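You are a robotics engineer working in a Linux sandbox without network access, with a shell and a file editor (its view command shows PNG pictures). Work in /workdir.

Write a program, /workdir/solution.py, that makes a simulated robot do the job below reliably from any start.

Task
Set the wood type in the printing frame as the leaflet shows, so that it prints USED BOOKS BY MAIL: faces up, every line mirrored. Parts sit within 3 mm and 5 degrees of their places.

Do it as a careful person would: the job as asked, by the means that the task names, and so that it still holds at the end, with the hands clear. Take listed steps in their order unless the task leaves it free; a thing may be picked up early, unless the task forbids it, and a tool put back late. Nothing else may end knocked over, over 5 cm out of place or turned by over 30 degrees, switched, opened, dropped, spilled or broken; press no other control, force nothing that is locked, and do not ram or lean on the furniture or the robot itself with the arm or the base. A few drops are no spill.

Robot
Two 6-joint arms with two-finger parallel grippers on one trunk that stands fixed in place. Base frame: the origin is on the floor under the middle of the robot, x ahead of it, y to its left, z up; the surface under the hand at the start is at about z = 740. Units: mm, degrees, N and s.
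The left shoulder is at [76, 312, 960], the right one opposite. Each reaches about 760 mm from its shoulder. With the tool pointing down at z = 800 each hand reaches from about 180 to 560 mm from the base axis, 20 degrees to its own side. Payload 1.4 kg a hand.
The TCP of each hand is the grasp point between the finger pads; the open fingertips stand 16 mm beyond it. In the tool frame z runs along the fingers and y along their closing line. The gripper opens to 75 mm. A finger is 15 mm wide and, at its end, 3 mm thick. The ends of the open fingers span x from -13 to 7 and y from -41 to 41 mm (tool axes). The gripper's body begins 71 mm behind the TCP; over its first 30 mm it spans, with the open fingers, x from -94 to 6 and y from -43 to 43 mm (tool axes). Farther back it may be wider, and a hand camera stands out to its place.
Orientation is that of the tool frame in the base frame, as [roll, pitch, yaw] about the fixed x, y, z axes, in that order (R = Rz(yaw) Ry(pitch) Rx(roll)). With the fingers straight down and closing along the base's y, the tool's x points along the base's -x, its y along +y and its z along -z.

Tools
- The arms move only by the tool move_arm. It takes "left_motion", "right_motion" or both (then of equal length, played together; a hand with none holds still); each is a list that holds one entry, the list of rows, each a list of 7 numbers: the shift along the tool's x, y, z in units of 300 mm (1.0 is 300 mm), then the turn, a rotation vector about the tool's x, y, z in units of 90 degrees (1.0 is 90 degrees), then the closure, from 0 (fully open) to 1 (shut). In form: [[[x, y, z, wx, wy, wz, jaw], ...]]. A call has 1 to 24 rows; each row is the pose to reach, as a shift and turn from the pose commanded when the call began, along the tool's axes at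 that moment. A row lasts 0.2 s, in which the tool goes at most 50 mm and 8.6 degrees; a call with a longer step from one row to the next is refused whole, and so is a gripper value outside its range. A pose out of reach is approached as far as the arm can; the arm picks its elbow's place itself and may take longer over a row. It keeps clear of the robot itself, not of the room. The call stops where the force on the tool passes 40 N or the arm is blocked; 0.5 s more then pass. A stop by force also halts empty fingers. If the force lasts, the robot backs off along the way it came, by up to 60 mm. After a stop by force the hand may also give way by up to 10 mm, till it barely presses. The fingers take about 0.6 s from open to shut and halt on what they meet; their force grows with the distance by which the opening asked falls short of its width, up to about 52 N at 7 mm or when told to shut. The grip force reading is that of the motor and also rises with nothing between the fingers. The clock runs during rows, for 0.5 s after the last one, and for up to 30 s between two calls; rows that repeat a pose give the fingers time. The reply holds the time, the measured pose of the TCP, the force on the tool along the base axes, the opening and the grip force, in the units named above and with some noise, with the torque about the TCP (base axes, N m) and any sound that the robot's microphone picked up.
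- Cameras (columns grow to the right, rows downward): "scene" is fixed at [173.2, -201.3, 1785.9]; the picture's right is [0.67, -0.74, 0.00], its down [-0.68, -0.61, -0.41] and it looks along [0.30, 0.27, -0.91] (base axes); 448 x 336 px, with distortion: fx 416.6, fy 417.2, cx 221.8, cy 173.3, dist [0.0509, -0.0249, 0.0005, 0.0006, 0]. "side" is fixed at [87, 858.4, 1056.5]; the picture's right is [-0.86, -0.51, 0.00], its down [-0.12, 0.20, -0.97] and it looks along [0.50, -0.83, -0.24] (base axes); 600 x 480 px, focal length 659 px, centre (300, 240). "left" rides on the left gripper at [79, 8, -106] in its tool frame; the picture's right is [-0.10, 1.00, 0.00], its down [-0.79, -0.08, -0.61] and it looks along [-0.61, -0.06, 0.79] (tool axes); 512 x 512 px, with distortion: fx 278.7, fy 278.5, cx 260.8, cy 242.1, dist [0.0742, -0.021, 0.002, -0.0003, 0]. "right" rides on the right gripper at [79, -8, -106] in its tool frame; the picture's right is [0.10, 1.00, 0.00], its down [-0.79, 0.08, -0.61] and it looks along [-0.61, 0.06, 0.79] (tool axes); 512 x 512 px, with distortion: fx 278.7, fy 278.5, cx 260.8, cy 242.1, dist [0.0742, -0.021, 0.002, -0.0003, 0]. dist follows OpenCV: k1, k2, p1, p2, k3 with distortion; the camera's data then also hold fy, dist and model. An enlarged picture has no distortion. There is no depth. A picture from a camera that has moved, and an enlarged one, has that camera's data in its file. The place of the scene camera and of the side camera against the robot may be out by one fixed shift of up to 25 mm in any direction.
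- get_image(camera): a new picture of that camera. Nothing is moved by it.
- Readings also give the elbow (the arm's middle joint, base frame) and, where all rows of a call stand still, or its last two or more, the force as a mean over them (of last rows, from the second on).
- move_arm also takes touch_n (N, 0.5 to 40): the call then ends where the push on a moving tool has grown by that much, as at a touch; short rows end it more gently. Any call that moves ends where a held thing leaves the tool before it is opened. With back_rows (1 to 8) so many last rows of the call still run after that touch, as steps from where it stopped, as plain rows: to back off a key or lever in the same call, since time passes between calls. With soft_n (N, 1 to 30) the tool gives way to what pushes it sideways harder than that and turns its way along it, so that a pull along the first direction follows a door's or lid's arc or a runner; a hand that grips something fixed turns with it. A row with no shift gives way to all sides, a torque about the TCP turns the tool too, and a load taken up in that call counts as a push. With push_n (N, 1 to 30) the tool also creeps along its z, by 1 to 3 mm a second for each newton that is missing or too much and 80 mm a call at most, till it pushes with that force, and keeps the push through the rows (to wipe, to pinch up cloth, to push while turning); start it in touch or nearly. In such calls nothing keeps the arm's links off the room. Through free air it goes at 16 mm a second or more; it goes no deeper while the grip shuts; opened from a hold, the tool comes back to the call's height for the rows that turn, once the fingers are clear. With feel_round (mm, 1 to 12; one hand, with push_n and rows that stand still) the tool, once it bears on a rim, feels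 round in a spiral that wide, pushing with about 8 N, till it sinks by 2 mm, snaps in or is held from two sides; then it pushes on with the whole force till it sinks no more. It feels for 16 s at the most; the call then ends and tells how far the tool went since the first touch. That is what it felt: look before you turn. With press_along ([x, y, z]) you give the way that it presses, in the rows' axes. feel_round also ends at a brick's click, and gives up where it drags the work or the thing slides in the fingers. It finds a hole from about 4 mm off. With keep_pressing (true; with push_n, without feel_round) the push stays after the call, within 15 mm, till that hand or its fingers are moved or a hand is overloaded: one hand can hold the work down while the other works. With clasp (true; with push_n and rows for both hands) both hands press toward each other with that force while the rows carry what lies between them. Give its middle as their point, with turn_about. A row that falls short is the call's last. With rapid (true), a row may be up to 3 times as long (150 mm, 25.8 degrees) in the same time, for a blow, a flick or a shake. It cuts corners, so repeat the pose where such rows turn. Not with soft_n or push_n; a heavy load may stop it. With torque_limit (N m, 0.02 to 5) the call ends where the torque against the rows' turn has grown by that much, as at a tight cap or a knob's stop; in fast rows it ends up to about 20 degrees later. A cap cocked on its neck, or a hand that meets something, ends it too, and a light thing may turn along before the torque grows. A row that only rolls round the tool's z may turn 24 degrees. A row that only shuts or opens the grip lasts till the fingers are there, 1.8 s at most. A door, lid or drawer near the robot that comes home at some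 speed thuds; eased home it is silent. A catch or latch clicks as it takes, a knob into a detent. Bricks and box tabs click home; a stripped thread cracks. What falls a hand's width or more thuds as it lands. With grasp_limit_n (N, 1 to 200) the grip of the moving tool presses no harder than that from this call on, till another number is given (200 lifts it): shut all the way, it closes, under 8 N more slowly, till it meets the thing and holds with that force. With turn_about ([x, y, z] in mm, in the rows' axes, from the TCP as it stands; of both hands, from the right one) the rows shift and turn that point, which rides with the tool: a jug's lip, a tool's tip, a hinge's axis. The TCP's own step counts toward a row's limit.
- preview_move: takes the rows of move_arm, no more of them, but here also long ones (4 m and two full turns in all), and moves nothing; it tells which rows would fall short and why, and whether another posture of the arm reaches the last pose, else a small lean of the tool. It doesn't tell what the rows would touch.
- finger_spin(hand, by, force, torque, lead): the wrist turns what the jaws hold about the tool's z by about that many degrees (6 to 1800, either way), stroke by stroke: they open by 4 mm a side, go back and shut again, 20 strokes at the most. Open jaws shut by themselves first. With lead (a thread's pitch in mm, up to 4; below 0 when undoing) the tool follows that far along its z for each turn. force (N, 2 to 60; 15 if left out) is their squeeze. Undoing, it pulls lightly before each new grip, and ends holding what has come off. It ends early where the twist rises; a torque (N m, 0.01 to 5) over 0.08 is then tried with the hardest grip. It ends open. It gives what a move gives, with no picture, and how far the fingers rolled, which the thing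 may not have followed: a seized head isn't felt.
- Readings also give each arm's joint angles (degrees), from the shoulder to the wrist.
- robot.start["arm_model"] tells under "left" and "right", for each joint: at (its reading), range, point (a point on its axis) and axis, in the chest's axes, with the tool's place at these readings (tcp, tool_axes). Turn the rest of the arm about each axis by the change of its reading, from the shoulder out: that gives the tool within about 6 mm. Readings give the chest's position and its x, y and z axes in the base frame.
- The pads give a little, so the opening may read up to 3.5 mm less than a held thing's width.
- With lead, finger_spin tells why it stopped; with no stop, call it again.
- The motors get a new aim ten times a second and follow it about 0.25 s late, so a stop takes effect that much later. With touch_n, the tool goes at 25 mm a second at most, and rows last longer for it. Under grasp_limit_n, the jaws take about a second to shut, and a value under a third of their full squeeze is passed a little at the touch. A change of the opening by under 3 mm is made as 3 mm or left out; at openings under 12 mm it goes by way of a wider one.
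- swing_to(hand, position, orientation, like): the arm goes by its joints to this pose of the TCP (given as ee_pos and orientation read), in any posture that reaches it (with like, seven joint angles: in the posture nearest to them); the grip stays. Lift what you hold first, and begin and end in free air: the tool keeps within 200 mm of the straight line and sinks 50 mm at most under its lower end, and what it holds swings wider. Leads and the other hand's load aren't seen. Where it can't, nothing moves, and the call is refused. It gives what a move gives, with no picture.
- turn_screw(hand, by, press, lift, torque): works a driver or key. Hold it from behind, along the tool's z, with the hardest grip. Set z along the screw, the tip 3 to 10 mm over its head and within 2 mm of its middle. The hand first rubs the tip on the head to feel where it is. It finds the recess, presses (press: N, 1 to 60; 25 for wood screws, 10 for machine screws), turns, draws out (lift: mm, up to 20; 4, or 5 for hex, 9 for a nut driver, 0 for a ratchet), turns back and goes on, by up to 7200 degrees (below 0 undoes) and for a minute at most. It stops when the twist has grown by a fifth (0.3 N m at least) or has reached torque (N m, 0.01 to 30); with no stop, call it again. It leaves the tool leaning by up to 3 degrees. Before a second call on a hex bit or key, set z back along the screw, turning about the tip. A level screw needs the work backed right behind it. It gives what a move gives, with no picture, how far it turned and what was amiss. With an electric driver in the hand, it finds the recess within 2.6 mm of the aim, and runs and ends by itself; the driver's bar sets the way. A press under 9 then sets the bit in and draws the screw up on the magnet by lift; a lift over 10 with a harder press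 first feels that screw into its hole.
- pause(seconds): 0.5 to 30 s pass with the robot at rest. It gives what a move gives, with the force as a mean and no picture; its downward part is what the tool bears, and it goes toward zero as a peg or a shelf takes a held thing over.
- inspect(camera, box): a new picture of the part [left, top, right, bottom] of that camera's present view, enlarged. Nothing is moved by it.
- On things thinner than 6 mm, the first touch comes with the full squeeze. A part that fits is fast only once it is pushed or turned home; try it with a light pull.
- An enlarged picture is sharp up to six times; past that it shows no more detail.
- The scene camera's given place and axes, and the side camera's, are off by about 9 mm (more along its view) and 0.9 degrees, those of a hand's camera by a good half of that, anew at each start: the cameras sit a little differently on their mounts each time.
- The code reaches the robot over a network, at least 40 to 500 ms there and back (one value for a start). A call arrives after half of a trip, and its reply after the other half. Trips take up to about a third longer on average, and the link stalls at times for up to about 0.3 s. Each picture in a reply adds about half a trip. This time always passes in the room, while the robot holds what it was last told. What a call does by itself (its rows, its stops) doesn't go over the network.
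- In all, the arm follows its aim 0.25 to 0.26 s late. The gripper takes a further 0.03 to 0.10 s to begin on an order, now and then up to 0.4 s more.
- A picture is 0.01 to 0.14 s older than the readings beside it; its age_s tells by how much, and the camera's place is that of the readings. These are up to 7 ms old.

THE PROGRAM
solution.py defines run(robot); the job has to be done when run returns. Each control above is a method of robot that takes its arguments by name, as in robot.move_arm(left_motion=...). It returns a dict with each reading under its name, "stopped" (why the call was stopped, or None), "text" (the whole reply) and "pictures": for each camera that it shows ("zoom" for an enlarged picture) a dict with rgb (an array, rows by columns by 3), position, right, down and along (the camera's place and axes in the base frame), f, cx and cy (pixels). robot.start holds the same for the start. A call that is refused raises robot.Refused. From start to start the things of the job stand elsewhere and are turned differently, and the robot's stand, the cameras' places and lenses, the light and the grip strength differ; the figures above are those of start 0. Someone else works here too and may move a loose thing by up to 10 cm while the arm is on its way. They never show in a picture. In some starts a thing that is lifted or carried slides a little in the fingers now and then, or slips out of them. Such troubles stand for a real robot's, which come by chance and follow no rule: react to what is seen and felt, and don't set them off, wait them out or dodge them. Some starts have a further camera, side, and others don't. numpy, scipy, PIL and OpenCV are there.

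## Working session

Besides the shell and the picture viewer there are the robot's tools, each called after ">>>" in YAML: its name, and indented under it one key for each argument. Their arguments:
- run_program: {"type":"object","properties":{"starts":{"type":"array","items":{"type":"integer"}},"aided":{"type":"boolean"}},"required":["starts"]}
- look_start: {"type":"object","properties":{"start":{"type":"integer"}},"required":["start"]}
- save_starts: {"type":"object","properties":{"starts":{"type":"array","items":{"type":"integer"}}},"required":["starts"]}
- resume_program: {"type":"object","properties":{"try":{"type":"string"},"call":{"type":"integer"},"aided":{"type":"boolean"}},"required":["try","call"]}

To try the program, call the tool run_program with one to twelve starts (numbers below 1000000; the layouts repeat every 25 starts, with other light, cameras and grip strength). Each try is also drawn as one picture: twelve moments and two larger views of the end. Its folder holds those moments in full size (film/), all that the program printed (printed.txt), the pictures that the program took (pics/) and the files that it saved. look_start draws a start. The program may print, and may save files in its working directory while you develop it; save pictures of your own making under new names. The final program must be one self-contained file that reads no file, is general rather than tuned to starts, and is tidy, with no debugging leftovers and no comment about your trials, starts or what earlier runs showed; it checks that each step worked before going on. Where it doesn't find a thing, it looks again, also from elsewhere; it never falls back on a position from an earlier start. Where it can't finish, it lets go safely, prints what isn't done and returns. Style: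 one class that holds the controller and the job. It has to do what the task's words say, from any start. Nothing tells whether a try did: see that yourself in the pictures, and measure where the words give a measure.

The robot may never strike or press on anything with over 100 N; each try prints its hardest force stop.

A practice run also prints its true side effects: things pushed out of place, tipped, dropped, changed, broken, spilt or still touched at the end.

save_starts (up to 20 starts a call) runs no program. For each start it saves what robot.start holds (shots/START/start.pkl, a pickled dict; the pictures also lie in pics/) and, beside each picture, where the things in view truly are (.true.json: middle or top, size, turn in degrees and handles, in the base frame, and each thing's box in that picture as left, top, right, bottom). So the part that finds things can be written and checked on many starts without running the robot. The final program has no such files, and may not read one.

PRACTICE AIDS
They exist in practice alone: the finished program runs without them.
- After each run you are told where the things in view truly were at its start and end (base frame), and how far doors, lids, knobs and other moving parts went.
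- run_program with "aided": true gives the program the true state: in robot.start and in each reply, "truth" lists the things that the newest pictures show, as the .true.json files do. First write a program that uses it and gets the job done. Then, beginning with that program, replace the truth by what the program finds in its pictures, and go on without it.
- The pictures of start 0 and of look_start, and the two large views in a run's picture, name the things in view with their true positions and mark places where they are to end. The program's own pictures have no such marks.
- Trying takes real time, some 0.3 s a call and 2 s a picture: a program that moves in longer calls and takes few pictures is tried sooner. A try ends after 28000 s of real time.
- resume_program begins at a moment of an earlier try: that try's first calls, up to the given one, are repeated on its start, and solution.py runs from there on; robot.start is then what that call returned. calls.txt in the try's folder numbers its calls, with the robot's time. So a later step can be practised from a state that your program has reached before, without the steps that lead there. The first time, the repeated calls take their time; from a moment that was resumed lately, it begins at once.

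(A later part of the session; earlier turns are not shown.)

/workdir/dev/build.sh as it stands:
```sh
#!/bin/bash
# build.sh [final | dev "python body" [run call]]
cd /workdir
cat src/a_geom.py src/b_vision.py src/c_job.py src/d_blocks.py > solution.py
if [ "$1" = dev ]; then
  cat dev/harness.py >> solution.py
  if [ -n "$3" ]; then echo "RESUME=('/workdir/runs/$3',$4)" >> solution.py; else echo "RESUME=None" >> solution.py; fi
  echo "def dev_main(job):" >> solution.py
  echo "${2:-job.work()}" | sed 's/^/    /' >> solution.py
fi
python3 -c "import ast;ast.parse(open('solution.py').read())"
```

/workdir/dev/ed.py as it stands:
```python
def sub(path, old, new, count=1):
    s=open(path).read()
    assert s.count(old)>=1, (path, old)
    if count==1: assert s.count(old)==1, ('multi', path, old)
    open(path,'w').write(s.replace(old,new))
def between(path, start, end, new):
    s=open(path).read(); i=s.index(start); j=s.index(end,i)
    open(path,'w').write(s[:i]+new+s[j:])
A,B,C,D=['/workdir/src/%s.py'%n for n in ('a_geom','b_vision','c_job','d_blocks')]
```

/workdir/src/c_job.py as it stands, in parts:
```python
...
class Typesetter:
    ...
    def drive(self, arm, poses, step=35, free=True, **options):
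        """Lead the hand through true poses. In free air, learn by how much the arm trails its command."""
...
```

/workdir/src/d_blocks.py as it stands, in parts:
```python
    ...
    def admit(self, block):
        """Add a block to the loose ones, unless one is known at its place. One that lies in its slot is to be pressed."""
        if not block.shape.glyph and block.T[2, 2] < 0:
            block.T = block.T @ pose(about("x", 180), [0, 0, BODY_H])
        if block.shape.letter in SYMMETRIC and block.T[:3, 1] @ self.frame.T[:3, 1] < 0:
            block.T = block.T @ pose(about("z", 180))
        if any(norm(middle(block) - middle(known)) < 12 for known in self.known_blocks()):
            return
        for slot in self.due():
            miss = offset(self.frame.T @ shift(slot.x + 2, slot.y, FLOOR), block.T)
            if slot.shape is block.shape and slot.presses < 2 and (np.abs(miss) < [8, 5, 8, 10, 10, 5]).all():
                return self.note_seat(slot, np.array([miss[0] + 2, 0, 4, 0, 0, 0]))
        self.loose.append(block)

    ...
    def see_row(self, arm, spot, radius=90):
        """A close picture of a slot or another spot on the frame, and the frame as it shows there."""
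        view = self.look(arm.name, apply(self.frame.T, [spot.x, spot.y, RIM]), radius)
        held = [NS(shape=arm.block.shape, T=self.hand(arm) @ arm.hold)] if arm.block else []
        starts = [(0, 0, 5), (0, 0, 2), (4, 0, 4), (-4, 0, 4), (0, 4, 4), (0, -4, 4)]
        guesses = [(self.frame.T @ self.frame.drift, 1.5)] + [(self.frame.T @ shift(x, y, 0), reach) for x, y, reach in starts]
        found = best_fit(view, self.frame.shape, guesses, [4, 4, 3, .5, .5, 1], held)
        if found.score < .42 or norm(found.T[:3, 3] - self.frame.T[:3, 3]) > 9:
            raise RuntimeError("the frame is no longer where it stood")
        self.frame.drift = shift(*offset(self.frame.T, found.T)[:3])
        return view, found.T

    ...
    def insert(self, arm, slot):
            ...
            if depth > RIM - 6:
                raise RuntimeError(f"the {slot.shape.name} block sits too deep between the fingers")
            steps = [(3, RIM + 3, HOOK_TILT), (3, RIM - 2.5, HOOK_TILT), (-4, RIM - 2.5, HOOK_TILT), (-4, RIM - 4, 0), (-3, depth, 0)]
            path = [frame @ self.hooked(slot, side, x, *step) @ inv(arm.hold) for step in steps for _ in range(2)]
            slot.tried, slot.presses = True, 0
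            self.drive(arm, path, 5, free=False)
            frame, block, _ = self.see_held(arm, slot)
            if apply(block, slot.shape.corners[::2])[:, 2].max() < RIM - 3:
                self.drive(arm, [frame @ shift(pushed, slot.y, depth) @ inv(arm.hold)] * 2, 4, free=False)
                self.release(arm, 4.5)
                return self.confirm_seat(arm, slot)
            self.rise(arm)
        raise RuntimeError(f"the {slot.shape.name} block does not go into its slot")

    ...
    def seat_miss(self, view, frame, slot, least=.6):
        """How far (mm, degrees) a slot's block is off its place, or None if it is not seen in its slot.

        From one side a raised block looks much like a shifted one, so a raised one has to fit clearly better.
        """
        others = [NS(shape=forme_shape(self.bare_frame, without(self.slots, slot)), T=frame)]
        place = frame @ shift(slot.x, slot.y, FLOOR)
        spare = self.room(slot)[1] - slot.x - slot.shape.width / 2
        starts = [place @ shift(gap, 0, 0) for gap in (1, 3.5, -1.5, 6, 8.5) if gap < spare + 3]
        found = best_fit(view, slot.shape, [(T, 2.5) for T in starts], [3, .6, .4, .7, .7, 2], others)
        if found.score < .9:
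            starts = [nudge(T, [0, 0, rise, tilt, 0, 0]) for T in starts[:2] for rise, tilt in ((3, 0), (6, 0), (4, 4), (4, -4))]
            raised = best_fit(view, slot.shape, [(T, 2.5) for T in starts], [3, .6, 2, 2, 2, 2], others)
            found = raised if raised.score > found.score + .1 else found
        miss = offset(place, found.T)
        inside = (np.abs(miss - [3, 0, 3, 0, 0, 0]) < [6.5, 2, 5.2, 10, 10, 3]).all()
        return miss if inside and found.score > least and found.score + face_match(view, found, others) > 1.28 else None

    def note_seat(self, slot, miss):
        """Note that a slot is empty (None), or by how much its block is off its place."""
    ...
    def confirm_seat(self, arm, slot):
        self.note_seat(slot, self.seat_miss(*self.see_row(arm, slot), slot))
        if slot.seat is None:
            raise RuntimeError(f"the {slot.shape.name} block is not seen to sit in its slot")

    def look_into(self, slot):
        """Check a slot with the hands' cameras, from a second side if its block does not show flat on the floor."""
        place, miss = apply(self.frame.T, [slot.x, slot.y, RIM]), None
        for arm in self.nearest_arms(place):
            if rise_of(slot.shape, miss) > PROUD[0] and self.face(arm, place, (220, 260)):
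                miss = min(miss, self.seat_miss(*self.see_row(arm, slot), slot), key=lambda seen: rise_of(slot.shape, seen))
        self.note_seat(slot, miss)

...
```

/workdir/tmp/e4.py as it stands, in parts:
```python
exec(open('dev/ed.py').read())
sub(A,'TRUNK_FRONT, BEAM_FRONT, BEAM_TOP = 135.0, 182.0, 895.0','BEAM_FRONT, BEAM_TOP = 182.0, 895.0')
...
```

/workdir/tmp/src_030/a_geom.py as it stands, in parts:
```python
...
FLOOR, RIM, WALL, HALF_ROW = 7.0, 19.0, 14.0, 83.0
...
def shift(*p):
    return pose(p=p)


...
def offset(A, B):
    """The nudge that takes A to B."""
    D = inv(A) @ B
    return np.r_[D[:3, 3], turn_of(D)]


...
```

```bash
cd /workdir && cat src/c_job.py
```

```text
# ---------------------------------------------------------------- the controller and the job

WORK_X, WORK_Y = 372.0, 60.0        # how far ahead, and at most aside, the frame's slots are all in reach
TRANSIT, ARCH = 46.0, 25.0          # height over the table at which things are carried, and how much more at speed
HOVER = 31.0                        # height over a grip from which the hand looks at it
BITE = 11.0                         # how far the fingertips reach down a block that is to be set
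GRIP_N, PRESS_N = 20, 11
PROUD = 2.0, 2.6, 5.0               # how high a set block may seem to stand after none, one and two presses
MISHAPS, PATIENCE = 30, 8           # how many mishaps are borne in all, and over one block
CLUTTER_Y = 430.0                   # how far aside the hands may come down for a close look
HOOK_TILT = 9.0


class Typesetter:
    """Looks with the cameras, moves the arms and sets the type. A failed step raises RuntimeError."""

    def __init__(self, robot):
        self.robot = robot
        start = robot.start
        chest = pose(Rotation.from_matrix(np.transpose(start["chest axes"])).as_matrix(), start["chest position"])
        self.lenses = {name: start["pictures"][name] for name in ("scene", "left", "right")}
        self.gains = {"scene": white_balance(self.lenses["scene"]["rgb"]), "left": np.ones(3), "right": np.ones(3)}
        self.arms = {name: NS(name=name, side=side, chain=make_chain(start["arm_model"][name], chest), flaws=np.zeros(12),
                              mount=np.zeros(6), lead=np.zeros(6), jaw=0., tips=[], block=None, hold=None, width=0.,
                              parked=False, adrift=False)
                     for name, side in (("left", 1), ("right", -1))}
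        self.take_readings(start)
        for arm in self.arms.values():
            arm.command = arm.read
            arm.eye = inv(arm.read) @ camera_pose(self.lenses[arm.name])
        self.table = TABLE
        self.scene_fix = np.eye(4)
        self.bare_frame = frame_shape()
        self.frame = NS(shape=self.bare_frame, T=None, drift=np.eye(4), home=None)
        self.sightings, self.frame_places, self.returns = [], [], 5
        self.shapes, self.slots = {}, []
        for y, depth, letters, widths in LINES:
            row = []
            for k, (letter, width) in enumerate(zip(letters, widths)):
                shape = self.shapes.setdefault((letter, depth), block_shape(letter, width, depth))
                row.append(NS(shape=shape, x=sum(widths[:k]) + width / 2 - HALF_ROW, y=y, row=row, index=k,
                              seat=None, tried=False, proud=False, presses=0))
            self.slots += row
        self.unchecked, self.shaken = list(self.slots), False
        self.loose, self.homes, self.spots = [], [], []
        self.bad_spots, self.bad_grips = [], Counter()

    # ------------------------------------------------------------ moving

    def take_readings(self, reply):
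        for name, arm in self.arms.items():
            arm.read = pose(Rotation.from_euler("xyz", reply[name + "_orientation"], degrees=True).as_matrix(),
                            reply[name + "_ee_pos"])
            arm.q = np.radians(reply[name + "_joint angles"])[JOINTS]
            arm.opening, arm.force = reply[name + "_width"], np.array(reply[name + "_wrist_force"])

    def hand(self, arm):
        return true_pose(arm.chain, arm.flaws, arm.q, arm.read)

    def read_joints(self, arm, T):
        q = inverse(arm.chain, shift(*-arm.flaws[9:]) @ T)
        return q - joint_error(arm.chain, arm.flaws, q)

    def command_for(self, arm, T):
        """The pose to command so that the hand truly comes to T, or as near as a bent elbow allows."""
        inward = np.r_[(arm.chain.points[0] - T[:3, 3])[:2], 0]
        for _ in range(40):
            if min(inverse(arm.chain, T)[2], self.read_joints(arm, T)[2]) > ELBOW_LEAST:
                break
            T = shift(*inward / norm(inward)) @ T
        q = self.read_joints(arm, T)
        T = inv(true_pose(arm.chain, arm.flaws, q, np.eye(4))) @ T
        return pose(rotation(np.radians(arm.lead[3:])) @ T[:3, :3], T[:3, 3] + arm.lead[:3])

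    def strain(self, arm, *poses):
        """How near the poses bring the arm to the ends of its joints; infinite if one is out of reach."""
        worst = 0
        for T in poses:
            body = apply(T, HAND)
            if (body[:, 2] < np.where(body[:, 0] < BEAM_FRONT, BEAM_TOP, self.table + 36)).any():
                return np.inf
            q = np.array([inverse(arm.chain, T), self.read_joints(arm, T)])
            room = np.degrees(np.minimum(q - arm.chain.limits[:, 0], arm.chain.limits[:, 1] - q)).min(0) - JOINT_MARGIN
            if room.min() < 0:
                return np.inf
            worst = max(worst, np.clip(1 - room / [10, 10, 15, 10, 10, 12], 0, 1).sum())
        return worst

    def reaches(self, arm, *poses):
        return self.strain(arm, *poses) < np.inf

    def drive(self, arm, poses, step=35, free=True, **options):
        """Lead the hand through true poses. In free air, learn by how much the arm trails its command."""
        commands = [arm.command]
        for T in poses:
            last = commands[-1]
            d = offset(last, self.command_for(arm, T))
            count = int(max(norm(d[:3]) / step, norm(d[3:]) / min(8, step / 2))) + 1
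            commands += [nudge(last, d * (k + 1) / count) for k in range(count)]
        commands = commands[1:] + commands[-1:] * (3 if step > 20 else 1)
        for first in range(0, len(commands), 22):
            batch = commands[first:first + 22]
            rows = [[*(offset(arm.command, T) / [300, 300, 300, 90, 90, 90]).tolist(), arm.jaw] for T in batch]
            reply = self.robot.move_arm(**{arm.name + "_motion": [rows]}, **options)
            self.take_readings(reply)
            arm.command, arm.parked = batch[-1], False
            arm.adrift |= "short by" in reply["text"]
            if reply["stopped"]:
                arm.command = arm.read
                raise RuntimeError(f"the {arm.name} arm stopped: {reply['stopped']}")
        if free:
            if arm.adrift or norm(self.trail(arm)[:3]) > 20 + 4 * norm(arm.force):
                arm.command, arm.adrift = arm.read, False       # the robot has cut the command short
            arm.lead = self.trail(arm)

    def trail(self, arm):
        return np.r_[arm.command[:3, 3] - arm.read[:3, 3], turn_of(arm.command @ inv(arm.read))]

    def move(self, arm, poses, tolerance, step=35):
        """Drive through free air, then correct till the hand is within tolerance (mm) of the last pose."""
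        for _ in range(4):
            self.drive(arm, poses, step)
            miss = offset(poses[-1], self.hand(arm))
            if max(norm(miss[:3]), 2 * norm(miss[3:])) < tolerance:
                return
            if norm(arm.lead[:3]) > 35:
                break
            poses = poses[-1:]
        if norm(miss[:3]) > tolerance + 4:
            arm.lead = np.zeros(6)
            self.drive(arm, [self.hand(arm)])
            raise RuntimeError(f"the {arm.name} hand is held up")

    def lifted(self, arm, T, extra=0.0):
        """T, raised where needed so that the hand and its load pass over the type and the robot's beam."""
        points = np.vstack([finger_points(75, sign) for sign in (-1, 1)])
        if arm.block:
            points = np.vstack([points, apply(arm.hold, arm.block.shape.corners)])
        body = apply(T, HAND)
        rises = [0, self.table + TRANSIT + extra - apply(T, points)[:, 2].min(), *(BEAM_TOP - body[body[:, 0] < BEAM_FRONT, 2])]
        return shift(0, 0, max(rises)) @ T

    def travel(self, arm, goal, tolerance=4):
        """Go up, across by the joints and down to goal, with the other arm out of the way."""
        self.park(but=arm)
        self.fly(arm, goal, tolerance)

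    def fly(self, arm, goal, tolerance):
        """Go to goal in an arch: the faster the arm moves, the lower it may sag."""
        ends = [self.lifted(arm, T) for T in (self.hand(arm), goal)]
        q0, q1 = (inverse(arm.chain, T) for T in ends)
        d = offset(*ends)
        count = int(max(norm(d[:3]) / 25, norm(d[3:]) / 5, np.degrees(abs(q1 - q0).max()) / 4.7)) + 1
        between = [self.lifted(arm, forward(arm.chain, q0 + (q1 - q0) * np.sin(phase / 2) ** 2)[0],
                               min(ARCH, 3 * count) * np.sin(phase)) for phase in np.pi * np.arange(1, count) / count]
        self.move(arm, [ends[0], *between, ends[1], goal], tolerance, 45)

    def park(self, but=None):
        for arm in self.arms.values():
            if arm is not but and not arm.parked:
                self.fly(arm, pose(downward(0), [260, 400 * arm.side, self.table + 170]), 15)
                arm.parked = True

    def grip(self, arm, opening, force=200):
        arm.jaw = 1 - min(opening, 75) / 75
        self.take_readings(self.robot.move_arm(**{arm.name + "_motion": [[[0, 0, 0, 0, 0, 0, arm.jaw]]]}, grasp_limit_n=force))

    # ------------------------------------------------------------ looking

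    def camera(self, name, picture=None):
        """The true pose of a camera, now or when it took the picture."""
        if name == "scene":
            return self.scene_fix @ camera_pose(picture or self.lenses[name])
        arm = self.arms[name]
        read = camera_pose(picture) if picture else arm.read @ arm.eye
        return nudge(true_pose(arm.chain, arm.flaws, arm.q, read), arm.mount)

    def look(self, name, centre, radius):
        """An enlarged picture of the ball about centre, with the camera's own hand blanked out."""
        lens = self.lenses[name]
        size = np.array(np.shape(lens["rgb"])[1::-1])
        x, y, z = apply(inv(self.camera(name)), centre)
        ring = np.array([[x, y]]) + radius * norm([x, y, z]) / max(z, 1) * np.array([[-1, 0], [1, 0], [0, -1], [0, 1]])
        ring = np.clip(ring / max(z, 1), -1, 1)
        ring *= 1 + lens["dist"][0] * (ring ** 2).sum(1, keepdims=True)
        ring = ring * lens["f"] + [lens["cx"], lens["cy"]]
        extent = np.clip(np.ptp(ring, axis=0), size / 6, size)
        low = np.clip((ring.min(0) + ring.max(0) - extent) / 2, 0, size - extent)
        picture = self.robot.inspect(camera=name, box=np.r_[low, low + extent].astype(int).tolist())["pictures"]["zoom"]
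        view = make_view(picture, self.camera(name, picture), self.gains[name])
        view.read = camera_pose(picture)
        if name in self.arms:
            arm = self.arms[name]
            for sign in (-1, 1):
                blank_out(view, apply(self.hand(arm), finger_points(arm.opening, sign, 1.5)))
            blank_out(view, apply(self.hand(arm), list(product((10, -94), (-90, 90), (-66, -80)))))
        return view

    def viewpoints(self, arm, target, distances, slants=(12,)):
        """Poses from which the hand's camera sees target, by slant off the fingers' way. The most upright come first."""
        heading = np.degrees(np.arctan2(*(target - arm.chain.points[0])[1::-1]))
        found = []
        for lean, sway, yaw, distance, slant in product((0, 12, 24, 34), (0, -16, 16), (-20, 20, -60, 60, -100, 100),
                                                        distances, slants):
            R = about("z", heading) @ about("y", -lean) @ about("x", sway) @ downward(yaw)
            T = pose(R, target - R @ (about("y", -slant) @ [0, 0, distance] + arm.eye[:3, 3]))
            if T[2, 3] > self.table + 100 and self.strain(arm, T) < .6:
                found.append(T)
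        return found

    def face(self, arm, target, distances):
        """Bring the hand's camera to look at target. False if it cannot be reached."""
        options = self.viewpoints(arm, target, distances)
        if options:
            self.travel(arm, options[0], 10)
        return bool(options)

    def nearest_arms(self, point):
        """The arms: first one that is at work, or else the one on the side of point."""
        return sorted(self.arms.values(), key=lambda arm: (arm.parked, -arm.side * point[1]))

    def on_table(self, T):
        """T made level and put on the table."""
        return pose(about("z", yaw_of(T)), [T[0, 3], T[1, 3], self.table])

    def spot_frame(self, view, centre, half, yaws):
        """The frame as the picture shows it within half of centre, or None."""
        def settle(T, reaches):
            for reach in reaches:
                found = fit(view, self.frame.shape, T, [20, 20, 15, 3, 3, 8], reach)
                T = found.T
            return found

        for T in match_frame(view, centre, half, yaws)[:5]:
            found = settle(T, (10, 3))
            if found.score > .5:
                along = [settle(found.T @ shift(slip, 0, 0), (5, 2)) for slip in (-14, 14)]
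                found = max([found, *along], key=lambda body: body.score)
            if found.score > .65:
                return found
        return None

    def see_frame(self, name, radius, half, turns=(0,)):
        """Look for the frame within half of where it is thought to stand, turned by any of turns."""
        centre = self.frame.T[:3, 3]
        return self.spot_frame(self.look(name, centre, radius), centre, half, yaw_of(self.frame.T) + np.array(turns))

    def note_frame(self, T):
        """Note where the frame was seen. The calibrated place is kept while the frame has not moved."""
        T = self.on_table(T)
        kept = [place for place in self.frame_places[-1:] if (np.abs(offset(place, T)) < [4, 4, 1, 1, 1, 1]).all()]
        self.frame.T = kept[0] if kept else T

    def find_frame(self):
        """Search the table for the frame, from above and then with the hands."""
        self.park()
        middle = np.array([430, 0, self.table])
        for name in ("scene", *self.arms):
            if name in self.arms:
                self.face(self.arms[name], middle, (380, 320))
            found = self.spot_frame(self.look(name, middle, 300), middle, 240, range(0, 360, 6))
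            if found:
                closer = self.spot_frame(self.look(name, found.T[:3, 3], 150), found.T[:3, 3], 15, [yaw_of(found.T)])
                return self.note_frame((closer or found).T)
        raise RuntimeError("the printing frame is not to be seen")

    # ------------------------------------------------------------ calibrating

    def see_fingertips(self, arm):
        """Picture the fingertips over bare table: they tell where the camera sits on the hand."""
        for x, y in ((280, 350), (240, 420), (230, 300)):
            self.travel(arm, pose(downward(0), [x, y * arm.side, self.table + 130]), 10)
            arm.tips = []
            for opening in (24, 60):
                self.grip(arm, opening)
                view = self.look(arm.name, apply(self.hand(arm), [5, 0, 15]), 52)
                view.T = arm.eye
                points = np.array([[5.5, sign * (arm.opening / 2 + 1.7), 15.5] for sign in (-1, 1)])
                pixels = fingertips(view, project(view, points))
                if pixels is not None:
                    arm.tips.append(NS(f=view.f, c=view.c, points=points, pixels=pixels))
            solved = least_squares(lambda mount: self.mount_misses(arm, mount), np.zeros(6))
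            if len(arm.tips) == 2 and solved.cost < 25:
                arm.mount = solved.x
                self.gains[arm.name] = white_balance(view.rgb)
                return
        arm.tips = []
        raise RuntimeError(f"the {arm.name} fingertips are not to be seen")

    def mount_misses(self, arm, mount):
        T = nudge(arm.eye, mount)
        return np.concatenate([mount / [6, 6, 8, .6, .6, .6]] + [
            ((project(NS(T=T, f=tip.f, c=tip.c), tip.points) - tip.pixels) / tip.f * 700).ravel() for tip in arm.tips])

    def calibrate(self):
        """Fit the arms' flaws, the cameras' mounts and the frame's places to all sightings of the frame.

        Sightings that disagree with the rest are dropped.
        """
        arms = list(self.arms.values())

        def unpack(x):
            return ({arm.name: np.split(x[18 * k:18 * k + 18], [12]) for k, arm in enumerate(arms)},
                    [pose(about("z", yaw), [px, py, x[36]]) for px, py, yaw in x[37:].reshape(-1, 3)])

        def misses(x):
            values, places = unpack(x)
            out = [[(x[36] - TABLE) / 1], (x - guess)[37:] / 50]
            for arm in arms:
                flaws, mount = values[arm.name]
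                ahead = pose(downward(0), [350, 290 * arm.side, 840])
                out += [flaws[:9] / [1, 1.5, 1.5, 3, 3, 3, 4, 4, 4], self.mount_misses(arm, mount),
                        (true_pose(arm.chain, flaws, inverse(arm.chain, ahead), ahead) - ahead)[:3, 3] / 4]
            for seen in self.sightings:
                flaws, mount = values[seen.name]
                camera = nudge(true_pose(self.arms[seen.name].chain, flaws, seen.q, seen.read), mount)
                out.append(seen.weight @ offset(places[seen.place], camera @ seen.frame))
            return np.concatenate(out)

        guess = x = np.concatenate([np.r_[arm.flaws, arm.mount] for arm in arms] + [[self.table]]
                                   + [[T[0, 3], T[1, 3], yaw_of(T)] for T in self.frame_places])
        while self.sightings:
            solved = least_squares(misses, x, max_nfev=4)
            x, errors = solved.x, norm(solved.fun[-6 * len(self.sightings):].reshape(-1, 6), axis=1)
            if errors.max() < 5:
                break
            del self.sightings[errors.argmax()]
        values, self.frame_places = unpack(x)
        for arm in arms:
            arm.flaws, arm.mount = values[arm.name]
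        self.table, self.frame.T = x[36], self.frame_places[-1]

    def sight_frame(self, arm):
        view = self.look(arm.name, self.frame.T[:3, 3], 175)
        found = self.spot_frame(view, self.frame.T[:3, 3], 70, yaw_of(self.frame.T) + np.arange(-16, 17, 4))
        if found:
            spread = 4 * inv(found.info) + np.diag(np.square([1, 1, .7, .2, .2, .25]))
            self.sightings.append(NS(name=arm.name, q=arm.q, read=view.read, frame=inv(view.T) @ found.T,
                                     weight=np.linalg.cholesky(inv(spread)).T, place=len(self.frame_places) - 1))
        return found

    def study_frame(self, count):
        """Look at the frame from count postures of each arm, as unlike as can be, and calibrate."""
        place = len(self.frame_places)
        self.frame_places.append(self.frame.T)
        for arm in self.arms.values():
            options = self.viewpoints(arm, self.frame.T[:3, 3], (270, 330))
            if not options:
                continue
            joints = np.array([inverse(arm.chain, T) for T in options]) * [1, 1, 1, 1, 1.5, .4]
            for k in sorted(most_unlike(joints, count), key=lambda k: joints[k, 5]):
                self.travel(arm, options[k], 20)
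                self.sight_frame(arm)
        self.calibrate()
        agreed = [seen.name for seen in self.sightings if seen.place == place]
        if any(agreed.count(name) < count - 1 for name in self.arms):
            self.sightings = [seen for seen in self.sightings if seen.place != place]
            del self.frame_places[place]
            raise RuntimeError("the views of the frame do not agree")
        self.align_scene()

    def align_scene(self):
        """Tie the scene camera to the arms by the frame that both see."""
        self.park()
        found = self.see_frame("scene", 190, 70)
        if found:
            self.scene_fix = self.frame.T @ inv(pose(about("z", yaw_of(found.T)), found.T[:3, 3])) @ self.scene_fix

    # ------------------------------------------------------------ bringing the frame within reach

    def clash(self, T, opening, bodies):
        """How many of a set of points on the fingers come within a millimetre of the table or the bodies."""
        sections = ((16, -7, 3.5), (11, -12, 5), (5, -18, 7), (-5, -28, 10), (-20, -43, 15))
        points = apply(T, [(x, sign * (opening / 2 + y), z) for z, back, thick in sections
                           for x in np.linspace(back, 6, 6) for y in (0, thick) for sign in (-1, 1)])
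        count = (points[:, 2] < self.table + 1).sum()
        for body in bodies:
            if norm(body.T[:2, 3] - T[:2, 3]) < 180:
                inside = apply(inv(body.T), points)[:, None]
                top = body.shape.high + [1, 1, 0] + np.outer(body.shape.stuff == WOOD, [0, 0, TYPE_H - BODY_H])
                count += ((inside > body.shape.low - 1) & (inside < top)).all(2).any(1).sum()
        return count

    def way_to_work(self):
        x, y = self.frame.T[:2, 3]
        return np.array([WORK_X - x, np.clip(y, -WORK_Y, WORK_Y) - y, 0])

    def way_home(self):
        """The way back to where the frame stood when it was first taken hold of."""
        return np.zeros(3) if self.frame.home is None else np.r_[(self.frame.home - self.frame.T)[:2, 3], 0]

    def frame_grip(self, route):
        """The grip on a wall, or on a block set in the frame, that best draws the frame along route."""
        F = self.frame.T
        way = F[:3, :3].T @ route / norm(route)
        handles = [(x, y, yaw, WALL) for x in np.linspace(-66, 66, 7) for y in (-84, 84) for yaw in (0, 180)]
        handles += [(x, y, yaw, WALL) for x in (-90, 90) for y in (-58, -8, 0, 8, 58) for yaw in (-90, 90)]
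        handles += [(*slot.seat[:2, 3], yaw, slot.shape.depth) for slot in self.slots for yaw in (0, 180)
                    if slot.seat is not None and slot.shape.width > 20]
        options = []
        for (x, y, yaw, width), tilt, share in product(handles, (0, -14, 14, -28, 28), (1, .85, .6)):
            height, slack, penalty = (FLOOR + 2, 9, 0) if width == WALL else (RIM + 1.2, 4.5, 40)
            key = "frame", round(x), round(y), yaw
            penalty += 40 * (x * way[0] + y * way[1] < 0) + 500 * (1 - share) + 25 * self.bad_grips[key]
            options.append(NS(cost=abs(x * way[1] - y * way[0]) + abs(tilt) + penalty, key=key, x=x, y=y,
                              T=F @ pinch_pose(downward(yaw, tilt), [x, y], height), route=share * route,
                              width=width, opening=width + 2 * slack))
        for grip, arm in product(sorted(options, key=lambda option: option.cost), self.arms.values()):
            if (self.reaches(arm, *(shift(*step) @ grip.T for step in [(0, 0, 0), (0, 0, 40), grip.route]))
                    and not self.clash(grip.T, grip.opening, self.obstacles())):
                return arm, grip
        raise RuntimeError("the frame cannot be gripped")

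    def drag(self, arm, goal, width):
        """Drag the frame in short steps without pressing it down. A block is lifted no more than just off its floor."""
        route = (goal - self.hand(arm))[:2, 3]
        for _ in range(50):
            here = self.hand(arm)[:3, 3]
            left, lift = (goal[:3, 3] - here)[:2], goal[2, 3] + 1 - here[2]
            if left @ route < 7 * norm(route) or norm(arm.force) > 28 or abs(arm.opening - width) > 6 or arm.adrift:
                return
            if width == WALL:
                lift = .7 * (arm.force[2] + 4)
            elif arm.force[2] > 2 and lift > -2:
                lift = .7 * arm.force[2]
            ahead = np.r_[left * min(1, 14 / norm(left)), np.clip(lift, -4, 7)]
            self.drive(arm, [pose(goal[:3, :3], here + ahead)], 10, free=False)
            arm.lead = self.trail(arm)

    def draw_frame(self, route):
        """Draw the frame over the table along route, and see where it has got to."""
        arm, grip = self.frame_grip(route)
        self.bad_grips[grip.key] += 1
        self.grip(arm, grip.opening)
        self.travel(arm, shift(0, 0, 40) @ grip.T)
        T = shift(*(self.see_row(arm, grip, 130)[1] - self.frame.T)[:3, 3]) @ grip.T
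        self.move(arm, [shift(0, 0, 20) @ T], 1.5)
        self.lower(arm, T)
        self.grip(arm, 0)
        lead, start = arm.lead, self.hand(arm)
        if self.frame.home is None:
            self.frame.home = self.frame.T
        try:
            self.drag(arm, shift(*grip.route) @ pose(T[:3, :3], start[:3, 3]), grip.width)
        finally:
            arm.lead = lead
            self.drive(arm, [shift(0, 0, (start - self.hand(arm))[2, 3] - 2) @ self.hand(arm)], 12, free=False)
            self.grip(arm, grip.opening)
        self.bad_grips[grip.key] -= norm((self.hand(arm) - start)[:2, 3]) > norm(grip.route) / 2
        self.frame.T = self.on_table(self.hand(arm) @ inv(start) @ self.frame.T)
        self.drive(arm, [shift(0, 0, 40) @ self.hand(arm)], 15)
        self.face(arm, self.frame.T[:3, 3], (300, 250))
        found = self.see_frame(arm.name, 260, 130, range(0, 360, 6))
        if found:
            self.note_frame(found.T)
        else:
            self.find_frame()

    def fetch_frame(self):
        for _ in range(5):
            if norm(self.way_to_work()) < 18:
                return
            self.draw_frame(self.way_to_work())
        raise RuntimeError("the frame does not come within reach")
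```

```bash
cd /workdir && python3 - <<'EOF'
exec(open('dev/ed.py').read())
sub(C, """            if left @ route < 7 * norm(route) or norm(arm.force) > 28 or abs(arm.opening - width) > 6 or arm.adrift:
                return
""", """            stuck = norm(arm.force) > 34 or norm(arm.lead[:3]) > 125 or arm.adrift
            if left @ route < 7 * norm(route) or stuck or abs(arm.opening - width) > 6:
                return
""")
sub(D, "norm(found.T[:3, 3] - self.frame.T[:3, 3]) > 9:", "norm(found.T[:3, 3] - self.frame.T[:3, 3]) > 13:")
sub(D, """        self.note_seat(slot, self.seat_miss(*self.see_row(arm, slot), slot))
        if slot.seat is None:
            raise""", """        self.note_seat(slot, self.seat_miss(*self.see_row(arm, slot), slot))
        if slot.seat is None:
            self.look_into(slot)
        if slot.seat is None:
            raise""")
sub(D, "for gap in (1, 3.5, -1.5, 6, 8.5) if gap < spare + 3]", "for gap in (1, 3.5, -1.5, 6, 8.5, 11, 13.5) if gap < spare + 3]")
sub(D, "(np.abs(miss - [3, 0, 3, 0, 0, 0]) < [6.5, 2, 5.2, 10, 10, 3]).all()", "(np.abs(miss - [5.5, 0, 3, 0, 0, 0]) < [9, 2, 5.2, 10, 10, 3]).all()")
sub(D, """            miss = offset(self.frame.T @ shift(slot.x + 2, slot.y, FLOOR), block.T)
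            if slot.shape is block.shape and slot.presses < 2 and (np.abs(miss) < [8, 5, 8, 10, 10, 5]).all():
                return self.note_seat(slot, np.array([miss[0] + 2, 0, 4, 0, 0, 0]))
""", """            miss = offset(self.frame.T @ shift(slot.x + 4, slot.y, FLOOR), block.T)
            if slot.shape is block.shape and slot.presses < 2 and (np.abs(miss) < [10, 5, 8, 10, 10, 5]).all():
                return self.note_seat(slot, np.array([miss[0] + 4, 0, 4, 0, 0, 0]))
""")
sub(D, """                self.drive(arm, [frame @ shift(pushed, slot.y, depth) @ inv(arm.hold)] * 2, 4, free=False)
""", """                snug = pushed if slot.shape.width > 20 else max(pushed, clear - 4.5)     # a narrow block tips easily
                heights = [max(depth, block[2, 3]) + .7] * 2 + [depth]
                self.drive(arm, [frame @ shift(snug, slot.y, z) @ inv(arm.hold) for z in heights], 4, free=False)
""")
EOF
cat dev/harness.py | head -150; cat dev/gaps.py
```

```text
# ======================= development harness =======================
import gzip, pickle, time, os, traceback, functools
np.set_printoptions(precision=1, suppress=True, linewidth=220)
class Proxy:
    def __init__(s, r, n=0):
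        s.r = r; s.n = n; s.start = r.start; s.Refused = r.Refused; s.last = r.start; s.clock = 0; s.truth = None
    def __getattr__(s, k):
        f = getattr(s.r, k)
        def call(**a):
            out = f(**a); s.n += 1
            if out.get('truth'): s.truth = out['truth']
            if 'left_ee_pos' in out: s.last = out; s.clock = out.get('clock', 0)
            if out.get('stopped'): log('   STOP', out['stopped'])
            if 'short by' in out.get('text','') and k=='move_arm': log('   SHORT', [l for l in out['text'].split('\n') if 'short by' in l])
            return out
        return call
P = None; DEPTH = [0]; VIEWS = []; T0 = time.time(); LOG = []
def log(*a):
    LOG.append(f'[{P.n} {P.clock:.0f}s] ' + ' ' * DEPTH[0] + ' '.join(str(x) for x in a))
    with open('log.txt', 'a') as f: f.write(LOG[-1] + '\n')
def short(x):
    if isinstance(x, np.ndarray) and x.shape == (4, 4): return f'<{x[:3,3]} y{yaw_of(x):.1f} t{tilt_of(x):.1f}>' if x[2,2] > -.5 else f'<{x[:3,3]} ty{yaw_of(x@pose(downward(0))):.1f} t{180-tilt_of(x):.1f}>'
    if isinstance(x, NS):
        if hasattr(x, 'chain'): return x.name
        if hasattr(x, 'rgb'): return 'view'
        if hasattr(x, 'letter'): return x.name
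        if hasattr(x, 'row'): return f'slot({x.shape.name},{x.x:.0f},{x.y:.0f})'
        return '{' + ' '.join(f'{k}={short(v)}' for k, v in vars(x).items() if k not in ('info', 'rank') and not (k == 'shape' and not hasattr(v, 'letter'))) + '}'
    if isinstance(x, (list, tuple)): return '[' + ','.join(short(y) for y in x[:4]) + (',..]' if len(x) > 4 else ']')
    if isinstance(x, (float, np.floating)): return f'{x:.2f}'
    return str(x)
def checkpoint(self, name):
    pickle.dump({k: v for k, v in vars(self).items() if k != 'robot'}, f := gzip.open(f'ck_{P.n}.pkl', 'wb', 1)); f.close(); log('CK', name)
def wrap(name, ck=False, after=None):
    if not hasattr(Typesetter, name): return
    f = getattr(Typesetter, name)
    @functools.wraps(f)
    def g(self, *a, **k):
        if ck: checkpoint(self, name)
        at = len(LOG); log(name, *map(short, a)) if not after else None; DEPTH[0] += 1
        try:
            out = f(self, *a, **k)
        except Exception as e:
            log('!!', name, repr(e)); raise
        finally:
            DEPTH[0] -= 1
        if after: after(self, out, *a, **k)
        elif out is not None: log(' ->', short(out))
        return out
    setattr(Typesetter, name, g)
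def after_drive(self, out, arm, poses, *a, **k):
    H = self.hand(arm)
    log('drive', arm.name, len(poses), short(poses[-1]), 'miss', H[:3, 3] - poses[-1][:3, 3], turn_of(H @ inv(poses[-1])), 'lead', arm.lead, 'F', P.last[arm.name + '_wrist_force'], 'w', arm.opening)
def after_look(self, view, name, *a):
    view.n = P.n; view.fits = []; view.gain = self.gains[name]; view.name = name; VIEWS.append(view); flush(); log('look', name, *map(short, a), 'f', round(view.f))
def flush(all=False):
    while len(VIEWS) > (0 if all else 5):
        v = VIEWS.pop(0)
        os.makedirs('v', exist_ok=True)
        d = dict(vars(v)); d['bodies'] = [b.T for b in d.get('bodies', ())]; d['rgb'] = cv2.imencode('.jpg', np.clip(v.rgb / v.gain + .5, 0, 255).astype(np.uint8), [1, 98, cv2.IMWRITE_JPEG_SAMPLING_FACTOR, cv2.IMWRITE_JPEG_SAMPLING_FACTOR_444])[1]; d['free'] = cv2.imencode('.png', v.free.astype(np.uint8))[1]
        pickle.dump(d, open(f'v/{v.n}.pkl', 'wb'))
_fit = fit
def fit(view, shape, T, *a, **k):
    out = _fit(view, shape, T, *a, **k)
    if hasattr(view, 'fits'): view.fits.append((getattr(shape, 'letter', None), getattr(shape, 'depth', None), T, out.T, out.score)); view.last = (a[:2], [(getattr(o.shape, 'letter', None), getattr(o.shape, 'depth', None), o.T) for o in (a[2] if len(a) > 2 else ())])
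    return out
def after_cal(self, out):
    log('calibrate', 'table', round(self.table, 1), [short(T) for T in self.frame_places], len(self.sightings))
    for a in self.arms.values(): log('   ', a.name, a.flaws, a.mount)
wrap('drive', after=after_drive); wrap('look', after=after_look); wrap('calibrate', after=after_cal)
wrap('grip', after=lambda self, out, arm, *a: log('grip', arm.name, a, arm.opening, P.last[arm.name + '_gripper_force']))
for n_ in ('fetch_frame', 'study_frame', 'advance', 'survey', 'proofread', 'insert', 'examine', 'take_stock'): wrap(n_, ck=True)
for n_ in 'see_fingertips find_frame spot_frame align_scene frame_grip draw_frame refind_frame plan pick put_down sight scan release free_hands align look_into press unseat'.split(): wrap(n_)
def after_hold(self, out, arm, view, others): log('hold', offset(pose(np.round(arm.hold[:3, :3])), arm.hold), 'score', round(max(f[4] for f in view.fits if f[0] is not None), 2), len(view.fits))
wrap('measure_hold', after=after_hold)
wrap('still_there', after=lambda self, out, b: log('still', b.shape.name, out, round(VIEWS[-1].fits[-1][4], 2), middle(NS(T=VIEWS[-1].fits[-1][3])) - middle(b)))
wrap('see_row', after=lambda self, out, *a: log('row', offset(self.frame.T, out[1]), round(max(f[4] for f in out[0].fits), 2), len(out[0].fits)))
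wrap('see_held', after=lambda self, out, arm, slot: log('held', offset(shift(slot.x, slot.y, FLOOR), out[1])))
def after_seat(self, out, view, frame, slot, *a):
    f = BEST[0]; log('seat', short(slot), 'None' if out is None else 'ok', offset(frame @ shift(slot.x, slot.y, FLOOR), f.T) if out is None else out, [round(float(b.score), 2) for b in BEST[:0:-1][:2]], 'face', round(FACE[0], 2)); del BEST[1:]
wrap('seat_miss', after=after_seat)
_lean = recognise_leaning
def recognise_leaning(views, *a):
    t = time.process_time(); out = _lean(views, *a); log('leaning', [v.n for v in views], short(a[0]), short(a[2]), '->', short(out), round(time.process_time() - t), 's')
    return out
_best = best_fit; BEST = [0]
def best_fit(*a, **k):
    BEST[0] = _best(*a, **k); BEST.insert(1, BEST[0]) if hasattr(a[1], 'letter') and not k and len(a) < 6 else None; return BEST[0]
_face = face_match; FACE = [0]
def face_match(*a):
    FACE[0] = _face(*a); return FACE[0]
_ident = Typesetter.identify
def identify(self, view, point, *a):
    n = len(self.loose); k = len(view.fits); _ident(self, view, point, *a)
    log('identify', point, short(self.loose[-1]) if len(self.loose) > n else None, [(f[0], f[1], round(yaw_of(f[3])), round(float(f[4]), 2)) for f in view.fits[k:]])
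Typesetter.identify = identify
def run(robot):
    global P
    P = Proxy(robot, RESUME[1] if RESUME else 0)
    if RESUME:
        job = Typesetter.__new__(Typesetter); vars(job).update(pickle.load((gzip.open if open(fn := f'{RESUME[0]}/ck_{RESUME[1]}.pkl', 'rb').read(1) == b'\x1f' else open)(fn, 'rb'))); job.robot = P; upgrade(job)
    else:
        job = Typesetter(P)
    try:
        dev_main(job)
    except Exception:
        print(traceback.format_exc()[-900:]); log(traceback.format_exc())
    checkpoint(job, 'end'); flush(True)
    print('set', sum(s.seat is not None for s in job.slots), 'real', round(time.time() - T0), 's; calls', P.n, '; mishaps', sum('!!' in l for l in LOG))

def upgrade(job):
    for a in job.arms.values(): vars(a).setdefault('adrift', False)
    for s in job.slots: vars(s).setdefault('proud', False); vars(s).setdefault('presses', 0); vars(s).setdefault('tried', s.seat is not None)
    vars(job).setdefault('unchecked', list(job.slots))
    for key, shape in job.shapes.items():
        vars(shape).update(vars(block_shape(shape.letter, shape.width, shape.depth)))
    job.bare_frame = frame_shape(); job.frame.shape = forme_shape(job.bare_frame, job.slots); vars(job.frame).setdefault('drift', np.eye(4)); vars(job.frame).setdefault('home', job.frame_places[0] if len(job.frame_places) > 1 else None)
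    for k, v in dict(returns=5, shaken=False, homes=[], bad_spots=[], bad_grips=Counter()).items(): vars(job).setdefault(k, v)
    for k, v in vars(Typesetter(job.robot)).items() if 'pictures' in job.robot.start and len(job.robot.start['pictures']) > 2 else ():
        vars(job).setdefault(k, v)

class Enough(Exception): pass
def stress(job, p=.3, minutes=70, frame_share=.7):
    global MISHAPS, PATIENCE
    MISHAPS, PATIENCE = 60, 12
    rng = np.random.default_rng(int(abs(job.arms['left'].read[0, 3]) * 1000) + int(time.time()) % 1000)
    plain = Typesetter.travel
    def travel(self, arm, goal, tolerance=4):
        if time.time() - T0 > minutes * 60: raise Enough()
        if arm.block and self.holding(arm) and rng.random() < p and P.n - LAST[0] > 5:
            for _ in range(40):
                if rng.random() < frame_share or not self.loose:
                    filled = [s for s in self.slots if s.seat is not None]
                    s = self.slots[rng.integers(min(18, len(filled) + 3))]
                    where = apply(self.frame.T, [s.x + rng.normal() * 18, s.y + rng.normal() * 18, 0])
                else:
                    where = middle(self.loose[rng.integers(len(self.loose))]) + rng.normal(size=3) * 20
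                R = about('z', rng.normal() * rng.choice([3, 35])) @ goal[:3, :3]
                T = self.lifted(arm, pose(R, np.r_[where[:2], self.table]))
                if self.reaches(arm, T):
                    plain(self, arm, T, 8)
                    log('DROP', short(arm.block.shape), short(self.hand(arm) @ arm.hold), 'in frame', apply(inv(self.frame.T), self.hand(arm)[:3, 3]))
                    self.grip(arm, arm.width + 8); self.grip(arm, 0); LAST[0] = P.n
                    raise RuntimeError('dropped ' + arm.block.shape.name)
        return plain(self, arm, goal, tolerance)
    Typesetter.travel = travel
    try: job.work()
    except Enough: print('time is up')
import re,glob,sys
import numpy as np
for run in sorted(glob.glob('/workdir/runs/'+sys.argv[1])):
    L=open(run+'/log.txt').read().split('\n'); out=[]
    for i,l in enumerate(L):
        if re.search(r'release \w+ 4.50',l):
            s=next(x for x in L[i:] if ' seat slot' in x or '!!' in x)
            m=re.search(r'slot\((.*?),.*\) (\w+) \[\s*(\S+)',s)
            r=next((x for x in L[i:i+8] if ' row [' in x),None)
            if m: out.append((m[1].replace('large ','')[0] if m[1] not in('star','blank') else {'star':'*','blank':'_'}[m[1]])+(f'{float(m[3]):.0f}' if m[2]=='ok' else '?'))
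    print(run[-2:],' '.join(out))
```

```bash
cd /workdir && cp -r src tmp/src_031 && dev/build.sh dev && python3 -m py_compile solution.py && df -h /workdir | tail -1 && du -sh runs
```

```text
/dev/vda        252G   16G   66G  20% /
14G	runs
```

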